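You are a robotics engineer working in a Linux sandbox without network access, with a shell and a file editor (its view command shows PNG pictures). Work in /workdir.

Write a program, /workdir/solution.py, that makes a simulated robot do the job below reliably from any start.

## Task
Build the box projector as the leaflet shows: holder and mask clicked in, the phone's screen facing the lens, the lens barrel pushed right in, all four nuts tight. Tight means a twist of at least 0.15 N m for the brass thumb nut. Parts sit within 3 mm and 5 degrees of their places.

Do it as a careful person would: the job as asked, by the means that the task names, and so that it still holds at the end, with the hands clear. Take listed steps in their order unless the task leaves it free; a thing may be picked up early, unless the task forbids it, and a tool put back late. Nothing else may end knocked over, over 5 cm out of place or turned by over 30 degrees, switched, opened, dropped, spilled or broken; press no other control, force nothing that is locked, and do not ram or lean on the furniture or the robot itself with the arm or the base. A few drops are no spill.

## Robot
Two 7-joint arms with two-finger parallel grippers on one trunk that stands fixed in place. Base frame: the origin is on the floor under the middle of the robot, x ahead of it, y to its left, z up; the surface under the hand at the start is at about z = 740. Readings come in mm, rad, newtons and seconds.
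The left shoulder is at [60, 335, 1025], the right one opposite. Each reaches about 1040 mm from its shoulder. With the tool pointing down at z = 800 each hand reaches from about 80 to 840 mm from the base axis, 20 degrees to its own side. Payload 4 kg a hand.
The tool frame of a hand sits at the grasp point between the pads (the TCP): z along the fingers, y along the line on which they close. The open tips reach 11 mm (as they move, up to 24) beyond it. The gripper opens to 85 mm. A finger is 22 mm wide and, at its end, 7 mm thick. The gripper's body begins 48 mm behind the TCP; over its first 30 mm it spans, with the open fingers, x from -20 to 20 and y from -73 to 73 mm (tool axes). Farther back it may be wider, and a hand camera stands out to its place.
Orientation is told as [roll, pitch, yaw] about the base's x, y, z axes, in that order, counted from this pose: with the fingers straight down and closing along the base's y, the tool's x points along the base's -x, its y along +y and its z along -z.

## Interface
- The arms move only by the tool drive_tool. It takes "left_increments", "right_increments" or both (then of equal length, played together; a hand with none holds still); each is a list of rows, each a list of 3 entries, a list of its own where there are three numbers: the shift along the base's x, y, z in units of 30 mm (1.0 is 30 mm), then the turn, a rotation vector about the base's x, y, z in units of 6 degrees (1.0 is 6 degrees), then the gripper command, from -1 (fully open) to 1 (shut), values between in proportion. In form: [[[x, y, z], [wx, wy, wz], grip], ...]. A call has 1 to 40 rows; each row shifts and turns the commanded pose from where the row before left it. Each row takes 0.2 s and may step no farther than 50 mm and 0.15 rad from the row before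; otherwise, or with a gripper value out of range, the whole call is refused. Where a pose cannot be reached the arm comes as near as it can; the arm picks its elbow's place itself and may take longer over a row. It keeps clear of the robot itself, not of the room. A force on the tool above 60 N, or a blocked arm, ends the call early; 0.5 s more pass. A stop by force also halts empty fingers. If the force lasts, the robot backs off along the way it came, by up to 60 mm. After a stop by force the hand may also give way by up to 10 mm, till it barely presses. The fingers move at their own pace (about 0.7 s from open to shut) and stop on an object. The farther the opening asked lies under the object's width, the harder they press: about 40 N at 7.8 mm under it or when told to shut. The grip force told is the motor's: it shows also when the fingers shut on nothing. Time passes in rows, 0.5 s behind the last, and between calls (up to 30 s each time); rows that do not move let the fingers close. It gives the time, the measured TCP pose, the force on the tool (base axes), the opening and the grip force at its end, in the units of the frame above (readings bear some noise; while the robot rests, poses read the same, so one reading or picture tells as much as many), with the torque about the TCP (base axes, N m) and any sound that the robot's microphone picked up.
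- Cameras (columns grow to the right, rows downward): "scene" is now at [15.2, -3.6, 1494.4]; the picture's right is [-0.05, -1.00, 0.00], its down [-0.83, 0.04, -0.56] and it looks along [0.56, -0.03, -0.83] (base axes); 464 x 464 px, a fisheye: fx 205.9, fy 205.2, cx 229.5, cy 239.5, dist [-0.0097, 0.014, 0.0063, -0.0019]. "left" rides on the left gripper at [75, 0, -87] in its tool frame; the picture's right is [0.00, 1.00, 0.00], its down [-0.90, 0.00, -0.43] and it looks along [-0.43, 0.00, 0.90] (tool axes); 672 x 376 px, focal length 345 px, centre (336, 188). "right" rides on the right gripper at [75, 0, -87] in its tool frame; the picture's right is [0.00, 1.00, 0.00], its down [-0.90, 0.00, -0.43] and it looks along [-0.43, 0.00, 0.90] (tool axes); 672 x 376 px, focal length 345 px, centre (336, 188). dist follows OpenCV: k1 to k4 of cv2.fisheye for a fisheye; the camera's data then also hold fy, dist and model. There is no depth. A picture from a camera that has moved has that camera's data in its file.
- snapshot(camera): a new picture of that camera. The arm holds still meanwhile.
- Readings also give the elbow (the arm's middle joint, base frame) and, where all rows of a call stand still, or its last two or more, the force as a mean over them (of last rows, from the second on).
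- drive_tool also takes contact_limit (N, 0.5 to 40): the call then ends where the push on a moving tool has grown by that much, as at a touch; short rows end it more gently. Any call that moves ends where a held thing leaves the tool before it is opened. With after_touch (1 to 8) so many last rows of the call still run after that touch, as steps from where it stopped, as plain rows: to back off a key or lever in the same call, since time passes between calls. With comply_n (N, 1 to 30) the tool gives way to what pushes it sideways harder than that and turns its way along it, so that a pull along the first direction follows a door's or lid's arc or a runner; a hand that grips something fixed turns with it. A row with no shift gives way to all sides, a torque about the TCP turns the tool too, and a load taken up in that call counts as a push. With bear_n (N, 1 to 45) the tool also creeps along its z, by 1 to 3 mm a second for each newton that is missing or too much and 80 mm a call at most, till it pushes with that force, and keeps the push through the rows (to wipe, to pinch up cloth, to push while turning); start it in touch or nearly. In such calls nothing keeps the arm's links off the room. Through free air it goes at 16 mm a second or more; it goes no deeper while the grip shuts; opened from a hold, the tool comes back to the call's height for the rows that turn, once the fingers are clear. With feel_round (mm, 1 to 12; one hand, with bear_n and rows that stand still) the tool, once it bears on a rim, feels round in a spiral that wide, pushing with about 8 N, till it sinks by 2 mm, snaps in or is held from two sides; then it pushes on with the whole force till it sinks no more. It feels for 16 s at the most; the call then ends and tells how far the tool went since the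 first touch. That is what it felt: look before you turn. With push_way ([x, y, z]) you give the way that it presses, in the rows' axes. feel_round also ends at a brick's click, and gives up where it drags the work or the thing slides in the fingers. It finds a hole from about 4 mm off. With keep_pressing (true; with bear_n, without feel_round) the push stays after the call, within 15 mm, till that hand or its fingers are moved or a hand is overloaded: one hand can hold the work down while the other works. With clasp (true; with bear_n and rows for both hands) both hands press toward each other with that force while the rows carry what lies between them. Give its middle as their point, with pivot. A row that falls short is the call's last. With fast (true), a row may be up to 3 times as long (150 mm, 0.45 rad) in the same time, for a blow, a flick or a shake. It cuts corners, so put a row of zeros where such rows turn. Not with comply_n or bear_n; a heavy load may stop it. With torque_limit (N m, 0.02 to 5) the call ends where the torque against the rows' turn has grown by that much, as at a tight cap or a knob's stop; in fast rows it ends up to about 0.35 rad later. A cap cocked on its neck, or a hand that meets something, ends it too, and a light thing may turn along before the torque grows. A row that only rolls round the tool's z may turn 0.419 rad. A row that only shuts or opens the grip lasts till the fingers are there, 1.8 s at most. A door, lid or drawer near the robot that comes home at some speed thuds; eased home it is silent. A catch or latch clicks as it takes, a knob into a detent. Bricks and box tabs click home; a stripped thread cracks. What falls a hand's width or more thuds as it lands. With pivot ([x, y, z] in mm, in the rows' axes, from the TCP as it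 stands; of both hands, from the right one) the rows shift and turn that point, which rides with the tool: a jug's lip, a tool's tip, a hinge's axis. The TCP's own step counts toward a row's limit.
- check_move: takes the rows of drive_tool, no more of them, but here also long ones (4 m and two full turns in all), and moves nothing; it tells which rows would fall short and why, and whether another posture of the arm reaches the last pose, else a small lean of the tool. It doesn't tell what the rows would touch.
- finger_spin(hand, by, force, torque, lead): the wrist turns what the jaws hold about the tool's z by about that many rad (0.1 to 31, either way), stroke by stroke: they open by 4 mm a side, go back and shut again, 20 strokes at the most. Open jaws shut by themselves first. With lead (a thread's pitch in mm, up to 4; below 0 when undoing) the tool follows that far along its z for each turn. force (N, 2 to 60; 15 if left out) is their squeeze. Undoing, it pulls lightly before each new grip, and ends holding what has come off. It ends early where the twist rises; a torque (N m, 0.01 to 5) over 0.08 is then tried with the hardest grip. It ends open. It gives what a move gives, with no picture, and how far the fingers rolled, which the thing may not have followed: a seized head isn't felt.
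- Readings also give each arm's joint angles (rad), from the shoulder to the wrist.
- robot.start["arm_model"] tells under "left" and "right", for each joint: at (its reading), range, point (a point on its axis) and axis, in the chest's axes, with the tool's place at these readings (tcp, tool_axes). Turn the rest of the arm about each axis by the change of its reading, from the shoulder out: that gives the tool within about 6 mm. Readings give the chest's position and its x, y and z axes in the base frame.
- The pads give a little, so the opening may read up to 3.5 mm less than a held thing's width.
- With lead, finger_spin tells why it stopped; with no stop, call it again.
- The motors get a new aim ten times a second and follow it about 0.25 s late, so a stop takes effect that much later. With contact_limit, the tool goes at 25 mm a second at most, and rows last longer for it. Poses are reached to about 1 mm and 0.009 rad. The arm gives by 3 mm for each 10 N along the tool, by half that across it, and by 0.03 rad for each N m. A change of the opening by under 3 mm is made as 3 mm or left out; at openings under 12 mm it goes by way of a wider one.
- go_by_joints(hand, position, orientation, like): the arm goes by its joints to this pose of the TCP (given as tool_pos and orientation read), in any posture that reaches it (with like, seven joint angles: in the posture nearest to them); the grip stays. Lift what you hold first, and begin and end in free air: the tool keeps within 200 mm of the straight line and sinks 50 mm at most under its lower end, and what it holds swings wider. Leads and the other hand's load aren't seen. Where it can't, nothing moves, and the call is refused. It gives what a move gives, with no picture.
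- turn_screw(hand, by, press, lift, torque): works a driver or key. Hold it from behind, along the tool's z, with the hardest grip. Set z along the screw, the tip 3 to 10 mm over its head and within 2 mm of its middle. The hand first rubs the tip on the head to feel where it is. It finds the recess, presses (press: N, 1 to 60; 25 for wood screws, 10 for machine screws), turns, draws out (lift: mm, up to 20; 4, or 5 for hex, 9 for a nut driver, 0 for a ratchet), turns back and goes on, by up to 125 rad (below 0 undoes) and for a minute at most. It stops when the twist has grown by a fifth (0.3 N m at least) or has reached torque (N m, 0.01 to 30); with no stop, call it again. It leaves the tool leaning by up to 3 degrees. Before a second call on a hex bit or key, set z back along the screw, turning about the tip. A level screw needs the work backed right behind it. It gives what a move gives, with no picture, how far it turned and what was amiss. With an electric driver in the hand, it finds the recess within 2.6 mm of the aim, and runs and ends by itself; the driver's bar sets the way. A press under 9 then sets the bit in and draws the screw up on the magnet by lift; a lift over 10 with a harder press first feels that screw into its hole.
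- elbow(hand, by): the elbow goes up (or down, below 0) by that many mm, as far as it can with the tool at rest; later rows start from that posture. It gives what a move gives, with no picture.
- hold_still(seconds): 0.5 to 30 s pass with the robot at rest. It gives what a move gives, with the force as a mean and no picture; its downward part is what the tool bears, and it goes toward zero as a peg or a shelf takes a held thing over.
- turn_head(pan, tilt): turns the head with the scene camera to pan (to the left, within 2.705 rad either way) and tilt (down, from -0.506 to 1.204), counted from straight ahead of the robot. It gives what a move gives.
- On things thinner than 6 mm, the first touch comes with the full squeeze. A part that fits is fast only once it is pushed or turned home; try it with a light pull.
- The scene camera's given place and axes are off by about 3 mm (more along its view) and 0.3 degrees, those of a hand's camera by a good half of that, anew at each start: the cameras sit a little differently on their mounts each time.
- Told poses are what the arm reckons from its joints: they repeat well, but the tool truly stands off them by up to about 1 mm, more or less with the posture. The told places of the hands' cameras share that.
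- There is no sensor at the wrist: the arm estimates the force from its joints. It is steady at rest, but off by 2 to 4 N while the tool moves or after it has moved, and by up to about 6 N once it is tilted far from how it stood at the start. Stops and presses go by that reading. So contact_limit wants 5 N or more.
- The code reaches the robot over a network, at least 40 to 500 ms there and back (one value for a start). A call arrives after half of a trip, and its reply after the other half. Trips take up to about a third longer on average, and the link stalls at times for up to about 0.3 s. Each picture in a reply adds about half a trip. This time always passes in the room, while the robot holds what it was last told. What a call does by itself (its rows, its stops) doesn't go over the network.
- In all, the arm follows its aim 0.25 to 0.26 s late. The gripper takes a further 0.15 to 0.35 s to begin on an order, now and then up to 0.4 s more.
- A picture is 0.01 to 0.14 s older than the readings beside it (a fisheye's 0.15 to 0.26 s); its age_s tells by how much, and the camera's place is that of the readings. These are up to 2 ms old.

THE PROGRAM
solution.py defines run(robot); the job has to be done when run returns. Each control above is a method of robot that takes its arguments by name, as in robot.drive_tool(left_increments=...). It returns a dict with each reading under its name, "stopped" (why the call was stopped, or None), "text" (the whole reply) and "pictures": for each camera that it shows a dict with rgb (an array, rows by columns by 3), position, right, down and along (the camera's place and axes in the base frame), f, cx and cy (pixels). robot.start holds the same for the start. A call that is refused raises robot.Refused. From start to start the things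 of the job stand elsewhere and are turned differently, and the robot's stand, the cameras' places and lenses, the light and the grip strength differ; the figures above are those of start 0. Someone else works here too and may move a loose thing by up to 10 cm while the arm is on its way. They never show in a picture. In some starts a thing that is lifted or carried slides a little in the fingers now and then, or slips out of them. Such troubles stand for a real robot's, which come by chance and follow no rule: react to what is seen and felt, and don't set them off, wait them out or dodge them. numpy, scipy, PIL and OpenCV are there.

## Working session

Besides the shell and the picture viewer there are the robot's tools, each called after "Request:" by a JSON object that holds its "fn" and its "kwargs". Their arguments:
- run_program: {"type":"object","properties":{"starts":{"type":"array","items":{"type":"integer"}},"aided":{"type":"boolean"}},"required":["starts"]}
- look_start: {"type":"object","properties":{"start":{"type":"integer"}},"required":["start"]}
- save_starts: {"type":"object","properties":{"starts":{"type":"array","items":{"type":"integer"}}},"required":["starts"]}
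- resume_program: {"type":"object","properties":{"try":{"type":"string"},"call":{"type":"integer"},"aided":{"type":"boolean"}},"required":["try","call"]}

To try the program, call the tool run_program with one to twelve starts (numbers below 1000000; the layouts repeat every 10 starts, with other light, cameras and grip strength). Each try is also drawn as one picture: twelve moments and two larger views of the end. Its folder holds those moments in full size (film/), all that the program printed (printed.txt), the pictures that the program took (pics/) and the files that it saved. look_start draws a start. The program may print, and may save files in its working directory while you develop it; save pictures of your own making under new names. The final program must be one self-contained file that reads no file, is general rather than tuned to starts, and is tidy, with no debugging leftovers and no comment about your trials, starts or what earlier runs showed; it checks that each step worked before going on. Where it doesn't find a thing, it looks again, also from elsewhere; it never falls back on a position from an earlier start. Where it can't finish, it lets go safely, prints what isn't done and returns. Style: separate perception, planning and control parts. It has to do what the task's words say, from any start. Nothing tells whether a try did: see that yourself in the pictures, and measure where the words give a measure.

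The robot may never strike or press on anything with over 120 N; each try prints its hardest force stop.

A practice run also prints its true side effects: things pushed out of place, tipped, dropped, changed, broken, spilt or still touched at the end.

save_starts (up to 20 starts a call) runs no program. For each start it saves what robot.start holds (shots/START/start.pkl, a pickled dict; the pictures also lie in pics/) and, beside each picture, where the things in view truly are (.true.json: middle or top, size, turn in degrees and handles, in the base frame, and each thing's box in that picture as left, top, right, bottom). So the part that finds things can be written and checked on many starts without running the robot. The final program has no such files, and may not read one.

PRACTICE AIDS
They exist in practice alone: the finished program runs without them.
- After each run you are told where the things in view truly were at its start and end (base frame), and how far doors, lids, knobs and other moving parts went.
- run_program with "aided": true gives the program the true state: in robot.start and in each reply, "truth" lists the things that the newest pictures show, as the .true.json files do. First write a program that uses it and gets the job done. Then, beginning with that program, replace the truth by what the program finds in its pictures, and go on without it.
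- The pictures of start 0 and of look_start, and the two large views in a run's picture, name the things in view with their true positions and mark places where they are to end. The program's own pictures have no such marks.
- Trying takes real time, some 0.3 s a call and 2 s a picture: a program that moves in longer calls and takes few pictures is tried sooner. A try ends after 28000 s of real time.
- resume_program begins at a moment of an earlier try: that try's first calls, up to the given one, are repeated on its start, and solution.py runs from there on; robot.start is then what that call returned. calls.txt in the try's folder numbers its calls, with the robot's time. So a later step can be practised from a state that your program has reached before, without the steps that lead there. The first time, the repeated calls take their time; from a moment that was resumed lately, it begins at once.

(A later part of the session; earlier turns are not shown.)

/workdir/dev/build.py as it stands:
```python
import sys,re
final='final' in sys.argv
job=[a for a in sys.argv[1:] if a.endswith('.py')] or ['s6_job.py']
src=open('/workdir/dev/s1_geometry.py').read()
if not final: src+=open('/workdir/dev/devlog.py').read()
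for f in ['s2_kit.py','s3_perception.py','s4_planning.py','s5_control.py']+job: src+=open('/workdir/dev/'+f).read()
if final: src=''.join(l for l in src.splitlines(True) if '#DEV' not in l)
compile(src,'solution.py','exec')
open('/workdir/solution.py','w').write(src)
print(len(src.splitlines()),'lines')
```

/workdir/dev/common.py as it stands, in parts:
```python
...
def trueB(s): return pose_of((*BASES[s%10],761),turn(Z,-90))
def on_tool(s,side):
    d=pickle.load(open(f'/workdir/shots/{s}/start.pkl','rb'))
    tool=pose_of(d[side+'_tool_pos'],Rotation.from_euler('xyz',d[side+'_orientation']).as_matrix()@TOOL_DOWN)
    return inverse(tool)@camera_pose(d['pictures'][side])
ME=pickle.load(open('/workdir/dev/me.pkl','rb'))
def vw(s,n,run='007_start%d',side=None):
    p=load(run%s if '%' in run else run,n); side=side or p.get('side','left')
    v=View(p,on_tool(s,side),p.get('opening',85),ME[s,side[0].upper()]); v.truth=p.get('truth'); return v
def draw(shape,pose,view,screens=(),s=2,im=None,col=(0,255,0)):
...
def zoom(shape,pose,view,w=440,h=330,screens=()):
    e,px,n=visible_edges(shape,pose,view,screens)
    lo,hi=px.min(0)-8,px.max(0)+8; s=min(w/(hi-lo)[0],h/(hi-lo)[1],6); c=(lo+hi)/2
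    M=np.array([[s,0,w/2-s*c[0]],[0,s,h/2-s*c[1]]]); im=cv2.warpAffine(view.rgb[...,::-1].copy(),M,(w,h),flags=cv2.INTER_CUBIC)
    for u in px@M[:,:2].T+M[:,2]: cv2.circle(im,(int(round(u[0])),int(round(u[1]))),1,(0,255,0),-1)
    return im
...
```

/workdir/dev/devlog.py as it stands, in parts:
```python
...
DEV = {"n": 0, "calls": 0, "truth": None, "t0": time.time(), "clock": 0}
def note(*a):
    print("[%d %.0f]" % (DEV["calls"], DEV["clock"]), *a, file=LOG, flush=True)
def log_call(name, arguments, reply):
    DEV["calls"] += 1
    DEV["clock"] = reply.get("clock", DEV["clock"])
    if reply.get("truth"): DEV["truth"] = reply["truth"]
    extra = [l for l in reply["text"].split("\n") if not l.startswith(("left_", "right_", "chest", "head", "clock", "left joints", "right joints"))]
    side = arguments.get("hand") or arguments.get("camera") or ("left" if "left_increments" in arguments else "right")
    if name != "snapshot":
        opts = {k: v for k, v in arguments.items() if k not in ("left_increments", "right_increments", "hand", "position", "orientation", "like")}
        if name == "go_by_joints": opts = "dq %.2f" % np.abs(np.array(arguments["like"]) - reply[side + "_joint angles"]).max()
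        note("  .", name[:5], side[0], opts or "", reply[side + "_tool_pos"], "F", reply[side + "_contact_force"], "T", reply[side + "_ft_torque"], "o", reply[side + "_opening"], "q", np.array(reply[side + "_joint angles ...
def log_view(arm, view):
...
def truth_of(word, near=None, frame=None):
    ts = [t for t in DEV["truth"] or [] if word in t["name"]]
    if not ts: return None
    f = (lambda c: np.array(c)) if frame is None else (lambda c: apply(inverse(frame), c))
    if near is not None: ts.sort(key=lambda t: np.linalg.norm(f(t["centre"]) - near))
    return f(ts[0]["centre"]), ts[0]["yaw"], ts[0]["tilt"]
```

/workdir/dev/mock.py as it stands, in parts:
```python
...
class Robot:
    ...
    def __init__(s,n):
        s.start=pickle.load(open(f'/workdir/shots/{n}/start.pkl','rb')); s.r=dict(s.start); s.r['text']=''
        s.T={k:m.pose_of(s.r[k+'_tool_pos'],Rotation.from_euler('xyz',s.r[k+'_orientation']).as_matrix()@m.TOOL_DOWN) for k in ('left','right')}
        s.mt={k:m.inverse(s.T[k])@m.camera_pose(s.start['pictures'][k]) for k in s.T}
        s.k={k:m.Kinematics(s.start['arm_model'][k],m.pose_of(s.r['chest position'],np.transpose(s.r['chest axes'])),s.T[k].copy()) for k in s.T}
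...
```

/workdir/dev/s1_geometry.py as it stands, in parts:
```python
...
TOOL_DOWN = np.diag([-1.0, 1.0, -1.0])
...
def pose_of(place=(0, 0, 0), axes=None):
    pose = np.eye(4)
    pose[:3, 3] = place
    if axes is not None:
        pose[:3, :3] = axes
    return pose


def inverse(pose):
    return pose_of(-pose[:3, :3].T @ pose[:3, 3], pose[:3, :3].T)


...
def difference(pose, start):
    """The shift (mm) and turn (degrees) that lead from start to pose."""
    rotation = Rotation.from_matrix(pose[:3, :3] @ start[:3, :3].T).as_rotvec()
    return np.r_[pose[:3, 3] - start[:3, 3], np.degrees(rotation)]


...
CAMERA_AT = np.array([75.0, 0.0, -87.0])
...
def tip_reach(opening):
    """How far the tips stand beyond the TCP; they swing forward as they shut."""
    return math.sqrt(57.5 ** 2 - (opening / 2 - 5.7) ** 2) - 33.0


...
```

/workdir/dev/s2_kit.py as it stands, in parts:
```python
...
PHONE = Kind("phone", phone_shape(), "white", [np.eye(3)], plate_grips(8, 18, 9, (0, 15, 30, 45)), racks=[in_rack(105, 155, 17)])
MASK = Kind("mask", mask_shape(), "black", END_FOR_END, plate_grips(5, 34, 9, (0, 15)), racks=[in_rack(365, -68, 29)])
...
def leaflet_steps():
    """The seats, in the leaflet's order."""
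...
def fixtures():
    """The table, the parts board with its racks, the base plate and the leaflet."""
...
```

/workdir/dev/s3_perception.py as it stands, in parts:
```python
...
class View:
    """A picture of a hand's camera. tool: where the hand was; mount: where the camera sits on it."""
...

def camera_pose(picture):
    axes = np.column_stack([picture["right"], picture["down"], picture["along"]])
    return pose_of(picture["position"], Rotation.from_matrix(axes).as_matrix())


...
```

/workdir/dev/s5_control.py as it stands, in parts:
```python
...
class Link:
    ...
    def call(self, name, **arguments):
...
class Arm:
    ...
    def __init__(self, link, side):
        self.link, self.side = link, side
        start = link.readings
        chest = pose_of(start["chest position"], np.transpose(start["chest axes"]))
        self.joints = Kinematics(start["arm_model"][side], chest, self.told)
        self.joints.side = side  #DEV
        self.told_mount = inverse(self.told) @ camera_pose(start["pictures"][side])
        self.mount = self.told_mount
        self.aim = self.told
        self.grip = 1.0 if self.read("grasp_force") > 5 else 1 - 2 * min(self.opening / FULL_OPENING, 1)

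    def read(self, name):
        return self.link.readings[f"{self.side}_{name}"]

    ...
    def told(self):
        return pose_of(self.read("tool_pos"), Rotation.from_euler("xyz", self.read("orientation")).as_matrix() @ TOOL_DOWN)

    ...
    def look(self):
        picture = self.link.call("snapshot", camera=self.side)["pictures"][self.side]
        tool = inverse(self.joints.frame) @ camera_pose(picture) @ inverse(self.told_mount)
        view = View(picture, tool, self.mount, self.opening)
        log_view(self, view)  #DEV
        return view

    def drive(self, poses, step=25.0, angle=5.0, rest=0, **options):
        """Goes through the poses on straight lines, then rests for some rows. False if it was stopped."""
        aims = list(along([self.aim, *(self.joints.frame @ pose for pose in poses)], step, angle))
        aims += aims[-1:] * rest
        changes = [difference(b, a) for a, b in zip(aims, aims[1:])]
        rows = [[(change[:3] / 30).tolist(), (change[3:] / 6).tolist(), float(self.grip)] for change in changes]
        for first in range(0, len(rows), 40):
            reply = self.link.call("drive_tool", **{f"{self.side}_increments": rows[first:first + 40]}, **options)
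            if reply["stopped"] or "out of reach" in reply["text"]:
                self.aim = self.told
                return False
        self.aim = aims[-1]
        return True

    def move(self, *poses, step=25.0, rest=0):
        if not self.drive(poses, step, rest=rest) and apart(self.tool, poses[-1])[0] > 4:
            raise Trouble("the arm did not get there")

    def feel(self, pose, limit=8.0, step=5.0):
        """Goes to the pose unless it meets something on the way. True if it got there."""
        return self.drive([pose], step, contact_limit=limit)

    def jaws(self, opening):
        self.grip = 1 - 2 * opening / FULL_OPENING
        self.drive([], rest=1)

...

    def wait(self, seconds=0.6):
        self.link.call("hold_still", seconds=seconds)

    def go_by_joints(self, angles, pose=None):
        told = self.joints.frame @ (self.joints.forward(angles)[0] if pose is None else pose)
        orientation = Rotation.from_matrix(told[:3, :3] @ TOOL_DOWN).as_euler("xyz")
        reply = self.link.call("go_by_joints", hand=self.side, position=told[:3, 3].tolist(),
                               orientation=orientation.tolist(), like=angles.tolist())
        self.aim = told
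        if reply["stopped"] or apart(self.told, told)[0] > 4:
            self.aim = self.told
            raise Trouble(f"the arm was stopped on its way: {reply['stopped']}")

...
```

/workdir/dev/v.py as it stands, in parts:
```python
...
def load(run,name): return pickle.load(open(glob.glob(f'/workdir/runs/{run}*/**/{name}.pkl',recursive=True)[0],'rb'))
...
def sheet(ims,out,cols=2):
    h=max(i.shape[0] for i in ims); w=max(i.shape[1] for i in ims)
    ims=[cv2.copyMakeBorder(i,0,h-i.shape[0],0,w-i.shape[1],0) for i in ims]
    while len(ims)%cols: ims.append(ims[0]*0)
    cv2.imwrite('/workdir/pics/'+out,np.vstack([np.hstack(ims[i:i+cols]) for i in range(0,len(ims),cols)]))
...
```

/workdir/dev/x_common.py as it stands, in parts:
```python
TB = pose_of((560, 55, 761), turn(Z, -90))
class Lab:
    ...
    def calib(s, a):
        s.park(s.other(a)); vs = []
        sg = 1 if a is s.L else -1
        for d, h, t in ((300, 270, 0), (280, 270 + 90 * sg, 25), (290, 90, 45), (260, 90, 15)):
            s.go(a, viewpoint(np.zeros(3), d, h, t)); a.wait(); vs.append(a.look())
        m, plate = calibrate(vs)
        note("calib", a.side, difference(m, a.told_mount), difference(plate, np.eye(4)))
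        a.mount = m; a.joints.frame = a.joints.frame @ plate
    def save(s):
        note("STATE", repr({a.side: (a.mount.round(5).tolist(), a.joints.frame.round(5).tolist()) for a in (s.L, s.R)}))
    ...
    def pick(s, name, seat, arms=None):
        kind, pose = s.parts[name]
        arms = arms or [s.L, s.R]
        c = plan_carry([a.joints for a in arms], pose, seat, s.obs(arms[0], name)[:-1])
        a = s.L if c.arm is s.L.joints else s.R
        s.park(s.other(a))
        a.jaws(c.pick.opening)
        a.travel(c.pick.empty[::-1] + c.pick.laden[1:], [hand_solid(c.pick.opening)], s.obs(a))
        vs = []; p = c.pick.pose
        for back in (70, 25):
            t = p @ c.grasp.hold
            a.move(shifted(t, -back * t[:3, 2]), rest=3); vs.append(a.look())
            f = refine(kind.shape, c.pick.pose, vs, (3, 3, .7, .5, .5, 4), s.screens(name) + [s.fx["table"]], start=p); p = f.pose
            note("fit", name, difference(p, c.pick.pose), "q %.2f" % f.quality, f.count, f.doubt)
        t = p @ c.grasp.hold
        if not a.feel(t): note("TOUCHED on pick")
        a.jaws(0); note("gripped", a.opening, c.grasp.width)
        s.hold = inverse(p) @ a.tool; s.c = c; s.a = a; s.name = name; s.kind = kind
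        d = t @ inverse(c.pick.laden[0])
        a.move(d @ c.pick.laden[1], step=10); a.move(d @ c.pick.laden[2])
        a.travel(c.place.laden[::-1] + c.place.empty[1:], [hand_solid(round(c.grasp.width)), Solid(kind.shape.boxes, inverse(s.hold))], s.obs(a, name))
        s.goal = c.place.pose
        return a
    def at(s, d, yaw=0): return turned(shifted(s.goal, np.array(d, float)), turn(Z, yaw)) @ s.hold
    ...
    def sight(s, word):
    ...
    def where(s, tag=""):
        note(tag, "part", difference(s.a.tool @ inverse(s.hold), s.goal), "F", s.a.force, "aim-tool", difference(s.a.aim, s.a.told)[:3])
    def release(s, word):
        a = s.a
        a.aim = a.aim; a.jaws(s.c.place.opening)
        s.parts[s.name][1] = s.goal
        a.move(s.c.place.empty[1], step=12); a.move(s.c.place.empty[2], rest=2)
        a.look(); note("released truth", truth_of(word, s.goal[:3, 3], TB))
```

```bash
cd /workdir/dev; grep -B1 'look' ../runs/010_start0/log.txt | grep -v '^--' | cut -c1-90 | head -40; python3 - <<'E'
from common import *
for i in range(15):
    p=load('010_start0','v%03d'%i); print(i,p['side'],(p['frame']@p['tool'])[:3,3])
d=pickle.load(open(f'/workdir/shots/0/start.pkl','rb'))
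print({k:v for k,v in d['pictures']['left'].items() if k!='rgb'}); print(on_tool(0,'left'))
for n in ['Lc0','Lc1','Lc2','Lc3']:
    p=load('007_start0',n); t=p['tool']; T=pose_of(t[:3],Rotation.from_euler('xyz',np.radians(t[3:])).as_matrix()@TOOL_DOWN); print((inverse(T)@camera_pose(p))[:3,3])
E
```

```text
[3 17]   . hold_ r {'seconds': 0.6} [485.4, -169.1, 972.9] F [-0.4, -1.2, 0.6] T [0.0, 0.1
[4 17]   . look l v000
[6 24]   . hold_ r {'seconds': 0.6} [485.4, -169.1, 972.9] F [-0.1, -1.1, 0.5] T [0.02, 0.
[7 24]   . look l v001
[10 36]   . hold_ r {'seconds': 0.6} [485.4, -169.1, 972.8] F [0.6, -2.4, -0.6] T [0.31, 0
[11 36]   . look l v002
[13 43]   . hold_ r {'seconds': 0.6} [485.4, -169.1, 972.9] F [0.6, -2.4, -0.2] T [0.28, 0
[14 43]   . look l v003
[17 60]   . hold_ r {'seconds': 0.6} [506.1, 54.7, 945.0] F [2.0, 0.3, 0.2] T [-0.19, 0.44
[18 60]   . look r v004
[20 67]   . hold_ r {'seconds': 0.6} [560.1, 26.5, 930.1] F [0.6, -0.6, -0.1] T [-0.09, 0.
[21 67]   . look r v005
[24 79]   . hold_ r {'seconds': 0.6} [471.0, 55.0, 919.4] F [2.4, -0.5, 0.3] T [0.03, 0.16
[25 79]   . look r v006
[27 86]   . hold_ r {'seconds': 0.6} [557.3, 54.7, 913.1] F [-0.5, -1.1, -0.2] T [-0.04, 0
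[28 86]   . look r v007
[32 103]   . drive l  [710.7, 142.5, 858.9] F [-0.1, -0.5, 2.9] T [0.11, -0.2, 0.15] o 50.
[33 103]   . look l v008
[34 105]   . drive l  [711.2, 136.3, 815.6] F [-0.8, -0.2, 1.4] T [0.08, -0.16, 0.16] o 50
[35 105]   . look l v009
[41 122]   . drive l  [558.6, 118.0, 812.7] F [-0.8, 0.8, 1.3] T [-0.11, -0.23, 0.04] o 26
[42 122]   . look l v010
[43 122]   . look r v011
[71 168]   . drive l  [559.7, 119.1, 805.5] F [0.5, -0.1, -0.1] T [-0.02, -0.02, 0.16] o 2
[72 168]   . look l v012
[73 168]   . look r v013
[81 185]   . drive l  [548.9, 118.9, 885.5] F [-0.7, 0.3, -0.5] T [-0.04, -0.21, 0.01] o 4
[82 185]   . look l v014
0 left [505.7   55.13 945.2 ]
1 left [561.67  83.72 930.8 ]
2 left [473.47  56.18 920.48]
3 left [559.15  56.99 913.65]
4 right [505.99  54.48 945.24]
5 right [560.64  25.18 929.86]
6 right [470.07  53.81 919.23]
7 right [556.66  53.58 913.21]
8 left [712.77 141.78 859.5 ]
9 left [712.78 135.71 816.32]
10 left [561.18 119.45 813.17]
11 right [ 484.36 -170.57  971.14]
12 left [561.99 120.59 805.85]
13 right [ 484.36 -170.67  971.14]
14 left [551.31 120.52 885.92]
{'position': array([ 365.7,  135.9, 1135. ]), 'right': array([0., 1., 0.]), 'down': array([ 0.9 , -0.  ,  0.43]), 'along': array([ 0.43,  0.  , -0.9 ]), 'f': 345.3, 'cx': 336.0, 'cy': 188.0, 'age_s': 0.017}
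[[ -0.    -0.9   -0.43  73.7 ]
 [  1.    -0.     0.     0.7 ]
 [ -0.    -0.43   0.9  -87.4 ]
 [  0.     0.     0.     1.  ]]
[ 74.87   1.07 -86.75]
[ 74.4   -1.01 -87.47]
[ 76.28  -0.58 -87.21]
[ 75.88  -0.56 -87.45]
```

```bash
cd /workdir/dev; python3 - <<'E'
from common import *
np.set_printoptions(precision=3)
rd={4:[506.1, 54.7, 945.0],5:[560.1, 26.5, 930.1],6:[471.0, 55.0, 919.4],7:[557.3, 54.7, 913.1],11:[485.4, -169.1, 972.9],8:[710.7, 142.5, 858.9],9:[711.2, 136.3, 815.6],10:[558.6, 118.0, 812.7],12:[559.7, 119.1, 805.5],14:[548.9, 118.9, 885.5]}
for i,r in rd.items():
    p=load('010_start0','v%03d'%i); T=p['frame']@p['tool']; C=T@on_tool(0,p['side'])
    print(i,p['side'],C[:3,3]-(np.array(r)+T[:3,:3]@CAMERA_AT))
for s in (0,10,20,6,16):
  d=pickle.load(open(f'/workdir/shots/{s}/start.pkl','rb'))
  for side in ('left','right'):
    ot=on_tool(s,side); print(s,side,TOOL_DOWN@(ot[:3,3]-CAMERA_AT), ot[:3,2], d['pictures'][side]['f'],d['pictures'][side]['cx'],d['pictures'][side]['cy'])
# orientation consistency
for n in ['Lc0','Lc1','Lc2','Lc3','Ls0','Ls2','Rc0','Rc1','Rc2','Rc3']:
    p=load('007_start0',n); t=p['tool']; T=pose_of(t[:3],Rotation.from_euler('xyz',np.radians(t[3:])).as_matrix()@TOOL_DOWN)
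    print(n,difference(camera_pose(p),T@pose_of(CAMERA_AT,on_tool(0,p['side'])[:3,:3])))
E
```

```text
4 right [-0.242 -0.813 -0.408]
5 right [-0.057 -0.937 -0.779]
6 right [-0.381 -0.591 -0.533]
7 right [-0.351 -0.517 -0.487]
11 right [-0.374 -1.369 -2.35 ]
8 left [1.366 0.617 0.832]
9 left [0.872 0.747 0.952]
10 left [1.243 0.748 0.691]
12 left [0.951 0.788 0.582]
14 left [1.065 0.922 0.646]
0 left [1.3 0.7 0.4] [-0.43   0.001  0.903] 345.3 336.0 188.0
0 right [-0.127 -0.6   -0.65 ] [-0.429  0.     0.903] 345.3 336.0 188.0
10 left [-0.198  1.15   0.6  ] [-0.43   0.001  0.903] 345.3 336.0 188.0
10 right [ 0.373 -0.127 -0.55 ] [-0.43   0.     0.903] 345.3 336.0 188.0
20 left [0.1 0.9 0.3] [-0.431  0.     0.902] 345.3 336.0 188.0
20 right [ 0.171 -0.5   -0.35 ] [-0.431  0.001  0.902] 345.3 336.0 188.0
6 left [-0.7  1.2  0.8] [-0.429  0.001  0.903] 345.3 336.0 188.0
6 right [ 0.872  0.    -0.752] [-0.43   0.001  0.903] 345.3 336.0 188.0
16 left [-1.3  0.2  0.5] [-0.431  0.     0.903] 345.3 336.0 188.0
16 right [ 0.672  0.7   -0.751] [-0.431 -0.     0.903] 345.3 336.0 188.0
Lc0 [ 0.126  1.074 -0.25  -0.079 -0.117  0.005]
Lc1 [ 1.014  0.742  0.166  0.066 -0.059  0.079]
Lc2 [ 0.754  0.574  1.054  0.014  0.081 -0.072]
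Lc3 [0.789 0.553 0.595 0.235 0.081 0.167]
Ls0 [ 1.579 -0.063  0.303  0.264  0.288  0.083]
Ls2 [ 0.664  1.606  1.251  0.274 -0.257  0.173]
Rc0 [ 0.4   -1.236 -1.     0.148 -0.076  0.013]
Rc1 [-0.157 -1.211 -0.628  0.02   0.022  0.025]
Rc2 [-0.004 -0.155 -1.279 -0.122  0.143  0.15 ]
Rc3 [ 0.69  -0.367 -1.005  0.209  0.142  0.102]
```

```bash
cd /workdir/dev; python3 - <<'E'
s=open('s5_control.py').read()
s=s.replace('''        self.told_mount = inverse(self.told) @ camera_pose(start["pictures"][side])
        self.mount = self.told_mount
''','''        self.mount = pose_of(CAMERA_AT, self.told[:3, :3].T @ camera_axes(start["pictures"][side]))
        self.told_mount = self.mount  #DEV
        self.at_rest = True
''')
s=s.replace('''        picture = self.link.call("snapshot", camera=self.side)["pictures"][self.side]
        tool = inverse(self.joints.frame) @ camera_pose(picture) @ inverse(self.told_mount)
        view = View(picture, tool, self.mount, self.opening)
''','''        if not self.at_rest:
            self.wait()
        picture = self.link.call("snapshot", camera=self.side)["pictures"][self.side]
        view = View(picture, self.tool, self.mount, self.opening)
''')
s=s.replace('''        for first in range(0, len(rows), 40):''','''        self.at_rest = False
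        for first in range(0, len(rows), 40):''')
s=s.replace('''    def wait(self, seconds=0.6):
        self.link.call("hold_still", seconds=seconds)
''','''    def wait(self, seconds=0.9):
        self.link.call("hold_still", seconds=seconds)
        self.at_rest = True
''')
s=s.replace('''        reply = self.link.call("go_by_joints"''','''        self.at_rest = False
        reply = self.link.call("go_by_joints"''')
open('s5_control.py','w').write(s)
s=open('s3_perception.py').read()
s=s.replace('''def camera_pose(picture):
    axes = np.column_stack([picture["right"], picture["down"], picture["along"]])
    return pose_of(picture["position"], Rotation.from_matrix(axes).as_matrix())''','''def camera_axes(picture):
    return Rotation.from_matrix(np.column_stack([picture["right"], picture["down"], picture["along"]])).as_matrix()''')
open('s3_perception.py','w').write(s)
s=open('common.py').read()
s=s.replace("def on_tool(","def camera_pose(p): return pose_of(p['position'],camera_axes(p))\ndef on_tool(")
s=s.replace("v=View(p,on_tool(s,side),p.get('opening',85),ME[s,side[0].upper()])","ot=on_tool(s,side); v=View(p,inverse(trueB(s))@camera_pose(p)@inverse(ot),ot@ME[s,side[0].upper()],p.get('opening',85))")
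s+='''def lv(run,n):
    p=load(run,'v%03d'%n); v=View(p,p['tool'],p['mount'],p['opening']); v.truth=p['truth']; v.frame=p['frame']; v.side=p['side']; return v
'''
open('common.py','w').write(s)
s=open('mock.py').read()
s=s.replace("m.camera_pose(s.start['pictures'][k])","m.pose_of(s.start['pictures'][k]['position'],m.camera_axes(s.start['pictures'][k]))")
open('mock.py','w').write(s)
s=open('devlog.py').read()
s=s.replace('''    if name != "snapshot":''','''    if name not in ("snapshot", "hold_still"):''').replace('"position", "orientation", "like")}','"position", "orientation", "like", "push_way")}')
s=s.replace('[e[:150] for e in extra]','[e[:60] if "changed by as much" in e else e[:300] for e in extra]')
open('devlog.py','w').write(s)
s=open('x_common.py').read()
s=s.replace("; a.wait(); vs","; vs").replace(", rest=3); vs","); vs")
s+='''    def load(s, state):
        for a in (s.L, s.R): a.mount, a.joints.frame = (pose_of(np.array(m)[:3, 3], Rotation.from_matrix(np.array(m)[:3, :3]).as_matrix()) for m in state[a.side])
def probe(lab, offsets, top, depth, way=Z):
    a = lab.a
    for d in offsets:
        d = np.r_[d, 0] if way[2] else np.r_[0, d]
        a.move(lab.at(d + way * (top + 3)), step=5); a.wait(.5); p = difference(a.tool @ inverse(lab.hold), lab.goal)
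        a.move(lab.at(d + way * (top - depth)), step=1.5); a.wait(.5); lab.where("PROBE %s from %s" % (d, p[:3]))
        a.move(lab.at(d + way * (top + 3)), step=5)
def push(lab, top, depths, way=Z):
    for d in depths:
        lab.a.move(lab.at(way * (top - d)), step=1.5); lab.a.wait(.5); lab.where("push %.1f" % (top - d))
'''
open('x_common.py','w').write(s)
E
cat > x1.py <<'E'
def run(robot):
    lab = Lab(robot); steps = leaflet_steps()
    lab.calib(lab.L); lab.calib(lab.R); lab.save()
    a = lab.pick("holder", steps[0], [lab.L])
    a.move(lab.at((0, 0, 14))); lab.sight("holder")
    probe(lab, [(2, 0), (1.3, 0), (.6, 0), (0, 2), (0, 1.3), (0, .6), (-1.3, 0), (0, -1.3), (0, 0)], 8, 3)
    a.move(lab.at((0, 0, 11))); lab.sight("holder"); a.move(lab.at((0, 0, 10)))
    push(lab, 8, (2, 4, 6, 8, 10, 12, 14, 16))
    a.move(lab.at((0, 0, 0))); lab.where("back")
    lab.release("holder")
    a = lab.pick("phone", steps[1], [lab.L])
    a.move(lab.at((0, 0, 24))); lab.sight("white phone")
    a.feel(lab.at((0, 0, -4)), 8, 2); lab.where("feel")
    push(lab, 0, (0, 3, 0))
    lab.release("white phone")
    a = lab.pick("mask", steps[2], [lab.R])
    a.move(lab.at((0, 0, 14))); lab.sight("mask")
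    probe(lab, [(2, 0), (1.3, 0), (.6, 0), (0, 2), (0, 1.3), (0, .6), (-1.3, 0), (0, -1.3), (0, 0)], 8, 3)
    a.move(lab.at((0, 0, 11))); lab.sight("mask"); a.move(lab.at((0, 0, 10)))
    push(lab, 8, (2, 4, 6, 8, 10, 12, 14, 16))
    a.move(lab.at((0, 0, 0))); lab.where("back")
    lab.release("mask")
    lab.save()
    note("real", time.time() - DEV["t0"])
E
python3 build.py x_common.py x1.py; python3 mock.py
```

```text
1195 lines
dry run ok 240 calls 244 s
```

Request:
{"fn": "run_program", "kwargs": {"starts": [0], "aided": true}}

```text
start 0: the program ran to its end; ended at 421 s after 240 calls; force stops 0; side effects: none; picture: runs/011_start0/film.png
truly, at the start (base frame, mm): white phone middle [715.0, -50.0, 778.0], turned 180.0 degrees; grooved corner post middle [394.0, 454.0, 750.0], turned -84.0 degrees; grooved corner post middle [410.0, 411.0, 780.0], turned 63.0 degrees; grooved corner post middle [539.0, 504.0, 789.0], turned 108.0 degrees; grooved corner post middle [342.0, 140.0, 780.0], turned 80.0 degrees; long blue panel middle [736.0, -280.0, 787.0], turned -90.0 degrees; long blue panel middle [692.0, -280.0, 787.0], turned -90.0 degrees; plain red panel middle [646.0, -310.0, 787.0], turned -90.0 degrees; red lens panel middle [575.0, -310.0, 787.0], turned -90.0 degrees; lens barrel middle [511.0, -170.0, 782.0], turned -90.0 degrees; projector lid middle [662.0, 377.0, 761.0], turned -90.0 degrees; teal phone holder middle [710.0, 130.0, 765.0], turned 0.0 degrees; black light mask middle [492.0, -310.0, 790.0], turned 0.0 degrees; brass thumb nut middle [480.0, 266.0, 756.0], turned -54.0 degrees; brass thumb nut middle [526.0, 323.0, 756.0], turned 13.0 degrees; brass thumb nut middle [645.0, 204.0, 756.0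], turned -167.0 degrees
truly, at the end (base frame, mm): white phone middle [558.0, 116.0, 797.0], turned -75.0 degrees; grooved corner post middle [394.0, 454.0, 750.0], turned -84.0 degrees; grooved corner post middle [410.0, 411.0, 780.0], turned 63.0 degrees; grooved corner post middle [539.0, 504.0, 789.0], turned 108.0 degrees; grooved corner post middle [342.0, 140.0, 780.0], turned 80.0 degrees; long blue panel middle [736.0, -280.0, 787.0], turned -90.0 degrees; long blue panel middle [692.0, -280.0, 787.0], turned -90.0 degrees; plain red panel middle [646.0, -310.0, 787.0], turned -90.0 degrees; red lens panel middle [575.0, -310.0, 787.0], turned -90.0 degrees; lens barrel middle [511.0, -170.0, 782.0], turned -90.0 degrees; projector lid middle [662.0, 377.0, 761.0], turned -90.0 degrees; teal phone holder middle [561.0, 117.0, 768.0], turned 90.0 degrees; black light mask middle [561.0, 43.0, 794.0], turned -90.0 degrees; brass thumb nut middle [480.0, 266.0, 756.0], turned -54.0 degrees; brass thumb nut middle [645.0, 204.0, 756.0], turned -167.0 degrees; brass thumb nut middle [688.0, 233.0, 756.0], turned 107.0 degrees
```

```bash
cd /workdir; d=$(ls -d runs/* | tail -1); grep -v '  \. \|STATE' $d/log.txt | sed 's/aim-tool.*//; s/  */ /g' | cut -c1-170; grep -i "click\|sound\|thud" $d/log.txt | sed 's/F \[.*q \[[^]]*\]//' | cut -c1-200
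```

```text
[14 44] calib left [-2.52 0.61 1.67 0.25 0.04 -0.12] [-0.27 -0.13 0.29 0. 0.02 -0.04]
[28 88] calib right [-1.27 1.76 0.97 0.23 -0.04 -0.06] [-0.3 0.25 -0.07 0.01 -0.01 -0.16]
[34 106] fit holder [ 0.01 0.08 0.36 -0.05 0.28 -0.05] q 0.97 222 [0.05 0.11 0.25 0.41 0.25 0.05]
[37 110] fit holder [ 0.03 0.02 0.21 -0.13 0.21 -0.05] q 0.93 442 [0.05 0.09 0.2 0.36 0.22 0.04]
[39 114] gripped 26.0 26
[47 130] anchor left [-0.09 0.21 -0.17 -0.06 -0.02 -0.03] q 0.96 181 [0.03 0.03 0.04 0.04 0.03 0.02]
[47 130] anchor right [ 1.53 -0.74 -0.2 -0.04 0.04 0.05] q 0.96 392 [0.25 0.1 0.2 0.04 0.04 0.05]
[47 130] inhand 1 [-0.09 -0.5 -0.3 -0.25 0.05 0. ] q 0.83 204 [0.05 0.05 0.12 0.21 0.16 0.04]
[47 130] inhand 1 [-0.36 -0.22 -0.32 0.16 0.22 -0.21] q 0.78 229 [0.13 0.51 0.3 0.27 0.2 0.26]
[47 130] inhand 2 [-0.11 -0.49 -0.24 -0.12 0.12 0. ] q 0.80 433 [0.05 0.06 0.1 0.24 0.15 0.05]
[47 130] held at [-0.13 -0.39 14.07 -0.06 0.05 0. ] [-62.13 -0.39 21.57] truth (array([-62., 0., 22.]), 90.0, 0)
[51 136] PROBE [2 0 0] from [ 2.27 0.22 11.17] part [ 2.67 0.45 7.76 -0.23 0.05 0. ] F [-0.2 -0.61 7.7 ] 
[56 143] PROBE [1.3 0. 0. ] from [ 1.47 0.22 10.27] part [0.7 0.37 6.37 0.06 0.22 0.03] F [-1.3 -0.21 4.4 ] 
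[61 150] PROBE [0.6 0. 0. ] from [ 0.47 -0.18 10.97] part [0.97 0.47 6.47 0.06 0.05 0. ] F [-0.6 -0.51 4.5 ] 
[66 156] PROBE [0 2 0] from [-0.03 2.02 11.07] part [-0.13 2.37 7.57 0.06 0.05 0. ] F [-0.4 -3.41 7.6 ] 
[71 163] PROBE [0. 1.3 0. ] from [-0.03 1.92 10.77] part [-0.03 1.27 6.87 0.06 0.05 0. ] F [ 0.6 -2.6 4.4] 
[76 170] PROBE [0. 0.6 0. ] from [-0.03 0.82 11.07] part [0.07 0.87 6.57 0.06 0.05 0. ] F [-0.2 -0.91 5.9 ] 
[81 176] PROBE [-1.3 0. 0. ] from [-0.93 -0.28 10.57] part [ 0.02 0.47 6.47 0.06 -0.07 -0.01] F [ 1.7 -1.3 3.9] 
[86 183] PROBE [ 0. -1.3 0. ] from [-0.02 -1.28 10.97] part [ 0.07 -0.43 6.77 0.06 0.05 0. ] F [-0.5 -0.91 4.1 ] 
[91 190] PROBE [0 0 0] from [-0.13 -0.38 11.07] part [-0.03 0.17 6.47 0.06 0.05 0.12] F [-1.6 -2.21 5. ] 
[96 194] anchor left [-0.23 -0.02 -0.05 -0. -0. 0.06] q 0.96 160 [0.03 0.03 0.04 0.04 0.04 0.02]
[96 194] anchor right [-0.17 -0.07 0.05 -0.04 0.03 0.06] q 0.95 374 [0.25 0.1 0.2 0.04 0.04 0.05]
[96 194] inhand 1 [ 0.01 -0.03 -0.09 -0.16 -0.09 -0.01] q 0.83 204 [0.05 0.05 0.12 0.21 0.16 0.04]
[96 194] inhand 1 [-0.13 0.08 -0.05 0.02 0.11 -0.15] q 0.73 229 [0.14 0.52 0.31 0.27 0.2 0.27]
[96 194] inhand 2 [-0.01 -0.02 -0.02 -0.07 0.01 -0.01] q 0.77 433 [0.05 0.06 0.1 0.24 0.15 0.05]
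[96 194] held at [-0.01 0.08 11.1 -0.13 0.06 -0.07] [-62.01 0.08 18.6 ] truth (array([-62., 0., 19.]), 90.0, 0)
[99 199] push 6.0 part [-0.01 0.33 7. -0.01 0.06 0.05] F [-0.1 -2. 3.4] 
[101 202] push 4.0 part [ 0.29 0.33 6.2 -0.01 0.06 0.05] F [-0.5 -2.61 5.4 ] 
[103 204] push 2.0 part [ 0.19 0.04 5.6 -0.01 0.06 0.05] F [-1.1 -3.41 8.7 ] 
[105 207] push 0.0 part [ 0.24 0.14 5.3 -0.01 0.17 -0.05] F [-1.5 -4.11 11.1 ] 
[107 210] push -2.0 part [ 0.24 0.24 4. -0.01 0.17 -0.05] F [-2.1 -4.81 12.89] 
[109 212] push -4.0 part [ 0.34 0.34 3.5 -0.01 0.17 -0.05] F [-2.8 -5.42 15.89] 
[111 215] push -6.0 part [ 0.49 0.69 -0.39 0.1 0.06 -0.07] F [-0.9 -1.91 11.7 ] 
[113 217] push -8.0 part [ 0.49 0.79 -0.39 0.1 0.06 -0.07] F [-1.4 -3.32 13.9 ] 
[114 218] back part [ 0.39 0.14 -0.3 -0.01 0.06 0.05] F [0.5 0.2 2.7] 
[119 226] released truth (array([-62., 0., 8.]), 90.0, 0)
[124 237] fit phone [ 1.07 -0.57 2.11 -1.2 0.21 0.01] q 0.98 130 [0.27 0.06 0.55 0.12 0.47 0.03]
[127 241] fit phone [ 1.6 -0.55 2.91 -0.98 -0.03 -0. ] q 0.93 241 [0.37 0.07 0.48 0.14 0.46 0.03]
[129 245] gripped 8.0 8
[136 259] anchor left [ 0.1 -0.34 -0.02 0.02 -0.02 -0.01] q 0.98 312 [0.04 0.04 0.07 0.04 0.04 0.02]
[136 259] anchor right [ 0.18 -0.33 -0. -0.03 0.01 0. ] q 0.94 356 [0.24 0.1 0.2 0.04 0.04 0.05]
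[136 259] inhand 1 [-0.07 -4.76 -0.51 1.35 -0.01 0.04] q 0.95 59 [0.2 0.13 0.63 0.23 0.95 0.11]
[136 259] inhand 1 [-1.08 2.29 -5.19 0.33 0.7 -0.02] q 0.68 181 [0.11 0.51 0.27 0.25 0.18 0.26]
[136 259] inhand 2 [-1.35 2.23 -5.38 0.1 2.17 0.05] q 0.72 293 [0.14 0.04 0.11 0.06 0.17 0.05]
[136 259] held at [-2.22 3.13 18.55 0.06 2.36 0.07] [-64.22 3.13 53.55] truth (array([-63., -1., 56.]), 126.0, 90)
[137 264] feel part [-0.96 1.33 -1.51 0.19 0.09 0.1 ] F [-1.4 0.5 4.7] 
[139 267] push 0.0 part [-0.77 0.45 -0.13 -0.1 -0.02 0.06] F [ 0.2 -0.6 -0.2] 
[141 270] push -3.0 part [-0.77 1.16 -1.36 0.07 -0.02 0.06] F [ 0.6 -0.2 2.7] 
[143 272] push 0.0 part [-0.41 0.27 -0.38 -0.21 0.03 0.08] F [-0.6 0.1 -0.7] 
[148 280] released truth (array([-61., -3., 36.]), 56.0, 90)
[155 300] fit mask [-1.4 2.5 0.52 0.94 0.39 -0.14] q 0.75 310 [0.2 0.03 0.44 0.06 0.27 0.04]
[158 304] fit mask [-1.28 2.39 0.35 0.96 0.13 -0.08] q 0.71 600 [0.18 0.03 0.36 0.06 0.23 0.04]
[160 308] gripped 4.8 5
[168 324] anchor right [-0.36 1. -0.41 0.02 -0.07 -0.09] q 0.96 205 [0.05 0.04 0.05 0.04 0.04 0.02]
[168 324] anchor left [-0.03 -0.26 0.12 0.01 -0.02 -0. ] q 0.94 269 [0.24 0.08 0.2 0.04 0.04 0.05]
[168 324] inhand 1 [-0.46 -0.73 -3.16 -0.35 0.16 -0.24] q 0.93 131 [0.09 0.05 0.69 0.04 0.13 0.05]
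[168 324] inhand 1 [ 0.6 -0.29 0.1 0.46 0. 0.13] q 0.75 302 [0.14 0.42 0.24 0.23 0.15 0.23]
[168 324] inhand 2 [-0.32 -0.58 0.55 0.3 0.09 -0.14] q 0.81 434 [0.09 0.09 0.11 0.08 0.15 0.08]
[168 324] held at [ 0.25 -1.49 14.44 0.18 0.04 -0.03] [12.25 -1.49 46.44] truth (array([13., -1., 46.]), -90.0, 1)
[172 330] PROBE [2 0 0] from [ 2.24 -0.28 10.84] part [ 1.64 0.56 8.63 0.46 0.04 -0.03] F [ 0.1 -0.51 5.6 ] 
[177 337] PROBE [1.3 0. 0. ] from [ 1.54 0.61 10.94] part [ 0.75 -0.03 4.34 0.12 0.27 0.08] F [-2.1 -0.3 -0.5] 
[182 344] PROBE [0.6 0. 0. ] from [ 0.74 0.31 11.04] part [ 0.24 0.02 4.64 0.18 0.04 -0.03] F [-0.8 1.4 0.4] 
[187 350] PROBE [0 2 0] from [ 0.14 2.01 10.64] part [-0.86 2.56 8.94 0.46 0.04 -0.03] F [ 0.7 -0.11 6.2 ] 
[192 357] PROBE [0. 1.3 0. ] from [-0.06 1.41 10.94] part [-0.86 1.86 8.84 0.46 0.04 -0.03] F [ 0.5 -0.01 7. ] 
[197 365] PROBE [0. 0.6 0. ] from [-0.26 0.71 10.94] part [ 0.14 0.68 5.15 -0.23 0.04 -0.03] F [ 0. -1.5 0.6] 
[202 371] PROBE [-1.3 0. 0. ] from [-0.86 0.91 11.54] part [-0.56 0.72 4.64 0.06 -0.08 0.09] F [ 0.5 0.8 -1.6] 
[207 379] PROBE [ 0. -1.3 0. ] from [-0.05 -1.39 10.24] part [-0.45 -1.18 8.45 -0.05 0.04 -0.03] F [1. 1.69 6.3 ] 
[212 386] PROBE [0 0 0] from [ 0.24 -0.29 10.44] part [-0.06 0.12 4.34 0.18 0.04 -0.03] F [ 0.3 0.2 -1.2] 
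[217 390] anchor right [-0.14 0.57 0.13 0.02 -0.04 0.04] q 0.95 203 [0.05 0.04 0.05 0.04 0.04 0.02]
[217 390] anchor left [-0.08 0.83 -0.01 0.01 -0.01 0.03] q 0.94 280 [0.24 0.08 0.2 0.04 0.04 0.05]
[217 390] inhand 1 [-0.08 -0.13 -3.5 -0.69 0.02 -0.08] q 0.89 133 [0.09 0.05 0.7 0.05 0.14 0.05]
[217 390] inhand 1 [ 0.79 0.23 -1.02 -0.33 0.11 0.06] q 0.83 300 [0.14 0.42 0.24 0.22 0.15 0.23]
[217 390] inhand 2 [-0.02 -0.01 -0.62 -0.37 0.02 -0.03] q 0.86 430 [0.09 0.09 0.11 0.08 0.14 0.09]
[217 390] held at [ 0.19 -0.46 9.98 -0.22 0.09 -0.1 ] [12.19 -0.46 41.98] truth (array([13., 1., 42.]), -90.0, 1)
[220 395] push 6.0 part [-0.11 -0.46 5.78 -0.22 0.09 -0.1 ] F [-1.1 -0.3 -0.6] 
[222 398] push 4.0 part [ 0.09 -0.26 3.78 -0.22 0.09 -0.1 ] F [-1.1 -0.2 0. ] 
[224 400] push 2.0 part [-0.02 -0.16 1.38 -0.22 0.09 -0.1 ] F [-0.5 1.2 0.1] 
[226 403] push 0.0 part [-0.22 -0.06 1.18 -0.22 0.09 -0.1 ] F [0. 0.9 3.5] 
[228 405] push -2.0 part [-0.32 0.04 1.08 -0.22 0.09 -0.1 ] F [0.3 0.5 5. ] 
[230 408] push -4.0 part [-0.61 0.04 0.98 -0.22 -0.02 0.01] F [ 0.81 -0.11 7.9 ] 
[232 410] push -6.0 part [-0.71 0.04 0.98 -0.22 0.21 0.01] F [ 0.61 -0.61 10.4 ] 
[234 413] push -8.0 part [-0.81 0.14 0.88 -0.22 0.21 0.01] F [ 1.01 -1.11 13.2 ] 
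[235 414] back part [-0.61 0.04 1.08 -0.22 0.21 0.01] F [-0.9 0.9 3.3] 
[240 421] released truth (array([12., 1., 33.]), -90.0, 0)
[240 421] real 427.9028091430664
```

```bash
cd /workdir/dev; grep -n 'look' ../runs/011_start0/log.txt | awk '{print $1,$5,$6}' | tr '\n' ';'; sed -n '108,113p' ../runs/011_start0/calls.txt | cut -c1-300; grep '^\[11[01] ' ../runs/011_start0/log.txt | cut -c1-400
cat > t3.py <<'E'
from common import *
fx=fixtures()
ims=[]
R='011_start0'
for n in (15,16): v=lv(R,n); ims.append(zoom(PHONE.shape,PHONE.racks[0],v,660,440,[fx['racks']]))
for n in (17,18): v=lv(R,n); ims.append(zoom(PHONE.shape,pose_of((-63,-1,56)),v,660,440))
for n in (20,21): v=lv(R,n); ims.append(zoom(MASK.shape,MASK.racks[0],v,660,440,[fx['racks']]))
sheet(ims,'a.png',2)
E
python3 t3.py
```

```text
3:[4 l v000;5:[7 l v001;8:[11 l v002;10:[14 l v003;14:[18 r v004;16:[21 r v005;19:[25 r v006;21:[28 r v007;28:[34 l v008;31:[37 l v009;40:[45 l v010;41:[47 r v011;85:[95 l v012;86:[96 r v013;115:[119 l v014;120:[124 l v015;123:[127 l v016;132:[135 l v017;133:[136 r v018;151:[148 l v019;158:[155 r v020;161:[158 r v021;170:[166 r v022;171:[168 l v023;215:[216 r v024;216:[217 l v025;245:[240 r v026;108 210.8 s drive_tool
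109 212.1 s hold_still
110 213.4 s drive_tool
111 214.7 s hold_still
112 216.0 s drive_tool
113 217.3 s hold_still
[110 213]   . drive l  [558.9, 117.1, 793.5] F [-2.1, 1.1, 11.5] T [0.11, -0.13, 0.14] o 26.0 q [ 0.13  0.83 -0.51  1.61  0.66  0.75 -0.95] ['heard: snap']
[111 215] push -6.0 part [ 0.49  0.69 -0.39  0.1   0.06 -0.07] F [-0.9  -1.91 11.7 ] aim-tool [-0.65  0.52 -5.6 ]
```

View /workdir/pics/a.png

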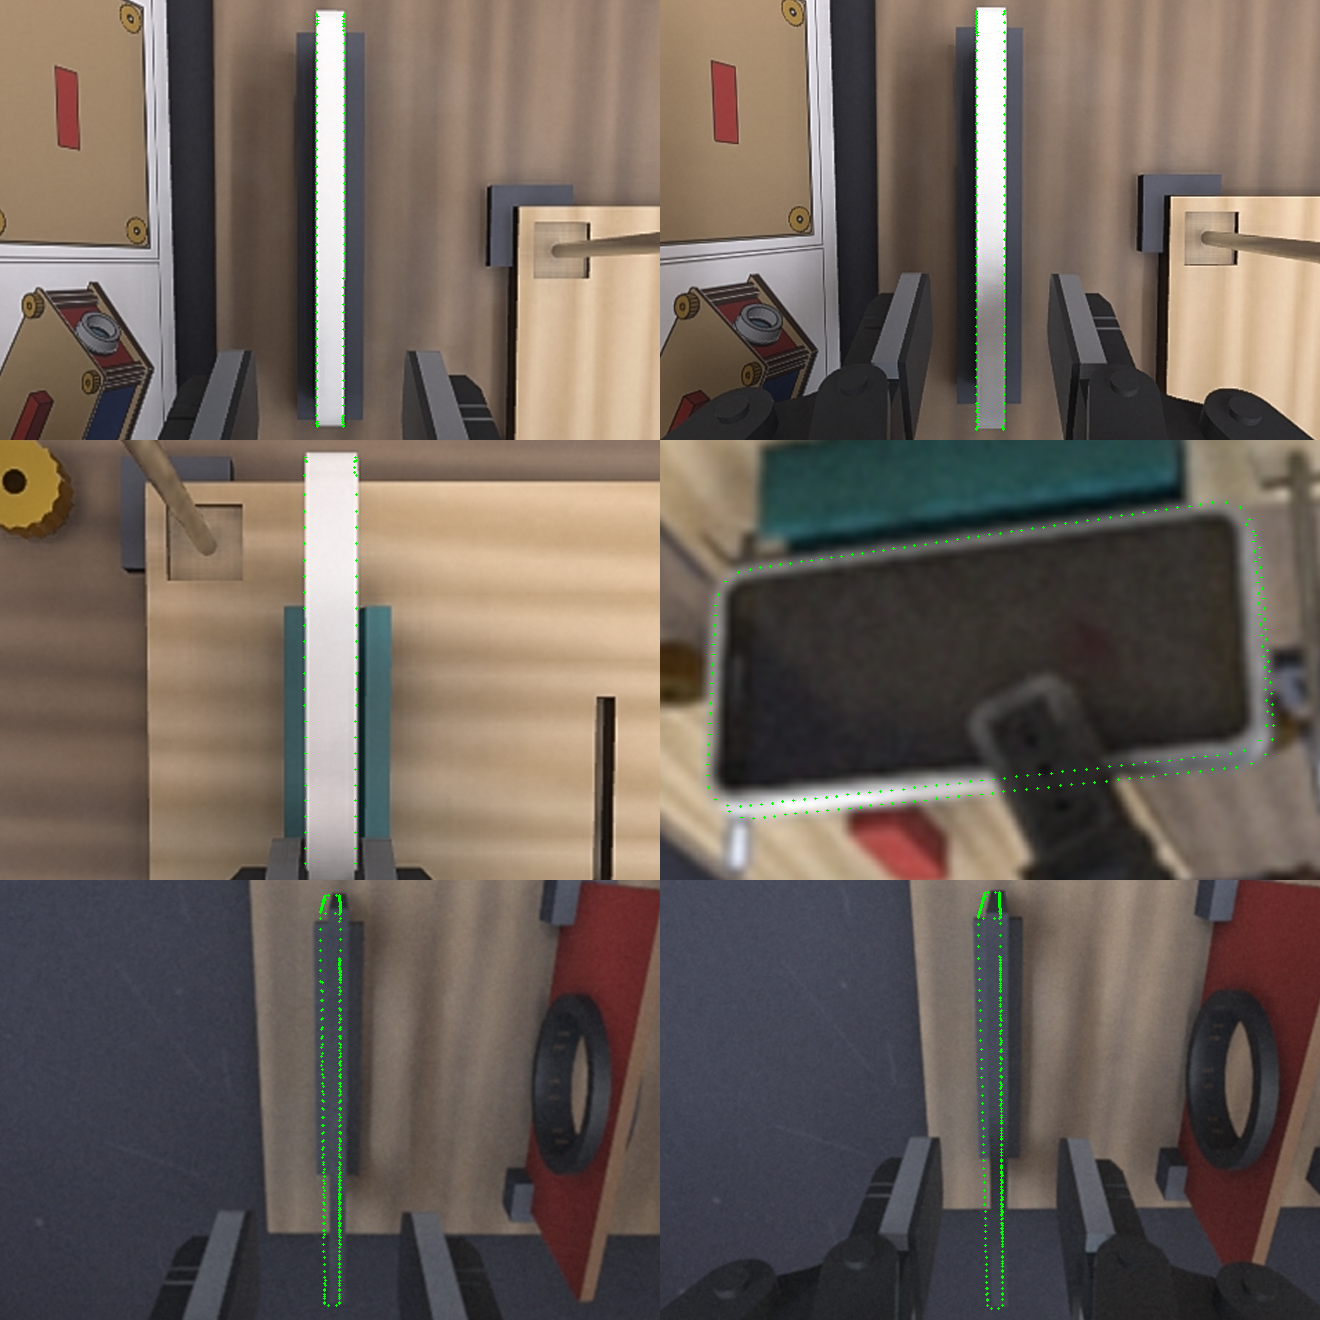

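```bash
cd /workdir/dev; grep -c heard ../runs/011_start0/log.txt; python3 - <<'E'
import re
st=[l for l in open('../runs/011_start0/log.txt') if 'STATE' in l][-1].split('STATE')[1]
open('x_state.py','w').write('''STATE = %s
def resumed(robot, placed):
    robot.start = pickle.load(open("/workdir/shots/0/start.pkl", "rb"))
    lab = Lab(robot); lab.load(STATE); lab.L.wait(.5)
    for a in (lab.L, lab.R): a.aim = a.told; a.grip = 1 - 2 * min(a.opening / 85, 1)
    steps = leaflet_steps()
    for n, k in placed.items(): lab.parts[n][1] = steps[k].pose
    return lab, steps
'''%st.strip())
E
cat > x2.py <<'E'
def run(robot):
    lab, steps = resumed(robot, dict(holder=0, phone=1, mask=2))
    a = lab.R; a.jaws(0); T = a.tool[:3, :3]
    top = lambda z: pose_of((12, 0, 72 + z + tip_reach(0)), T)
    a.move(top(6))
    for d in (0, -3, -6, -9, -12, -15):
        a.move(top(d), step=1.5); a.wait(.5); note("tip press", d, a.tool[:3, 3] - top(0)[:3, 3], a.force)
    a.move(top(60)); a.look(); note(truth_of("mask", None, TB))
    for n, k, offs in (("p0", 3, [(2.5, 0), (1.8, 0), (1.2, 0), (0, 1.8), (0, 0)]), ("p1", 4, []), ("p2", 5, []), ("p3", 6, []), ("p3", 6, [])):
        a = lab.pick(n, steps[k], [lab.L])
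        if lab.c.seat is steps[k]:
            a.move(lab.at((0, 0, 97))); lab.sight("post")
            probe(lab, offs, 91, 5)
            a.move(lab.at((0, 0, 94)), step=5)
            a.feel(lab.at((0, 0, 8)), 10, 5); lab.where("feel1")
            a.feel(lab.at((0, 0, -4)), 10, 2); lab.where("feel2")
            push(lab, 0, (4, 0))
        else:
            a.move(lab.at((0, 0, 12))); lab.sight("post")
            a.feel(lab.at((0, 0, -3)), 6, 1.5); lab.where("setdown")
        lab.release("post")
    for n, k, w, offs in (("b0", 7, "blue", [(3, 0), (2, 0), (0, 2.5), (0, 1.5)]), ("b1", 8, "blue", []), ("lens", 9, "lens panel", []), ("red", 10, "plain", [])):
        a = lab.pick(n, steps[k], [lab.R])
        a.move(lab.at((0, 0, 83))); lab.sight(w)
        probe(lab, offs, 76, 7)
        a.move(lab.at((0, 0, 79)), step=5)
        a.feel(lab.at((0, 0, 8)), 10, 5); lab.where("feel1")
        a.feel(lab.at((0, 0, -6)), 10, 2); lab.where("feel2")
        lab.release(w)
    lab.save(); lab.R.wait(.5)
    note("real", time.time() - DEV["t0"])
E
python3 build.py x_common.py x_state.py x2.py; python3 mock.py
```

```text
1
1210 lines
dry run ok 311 calls 351 s
```

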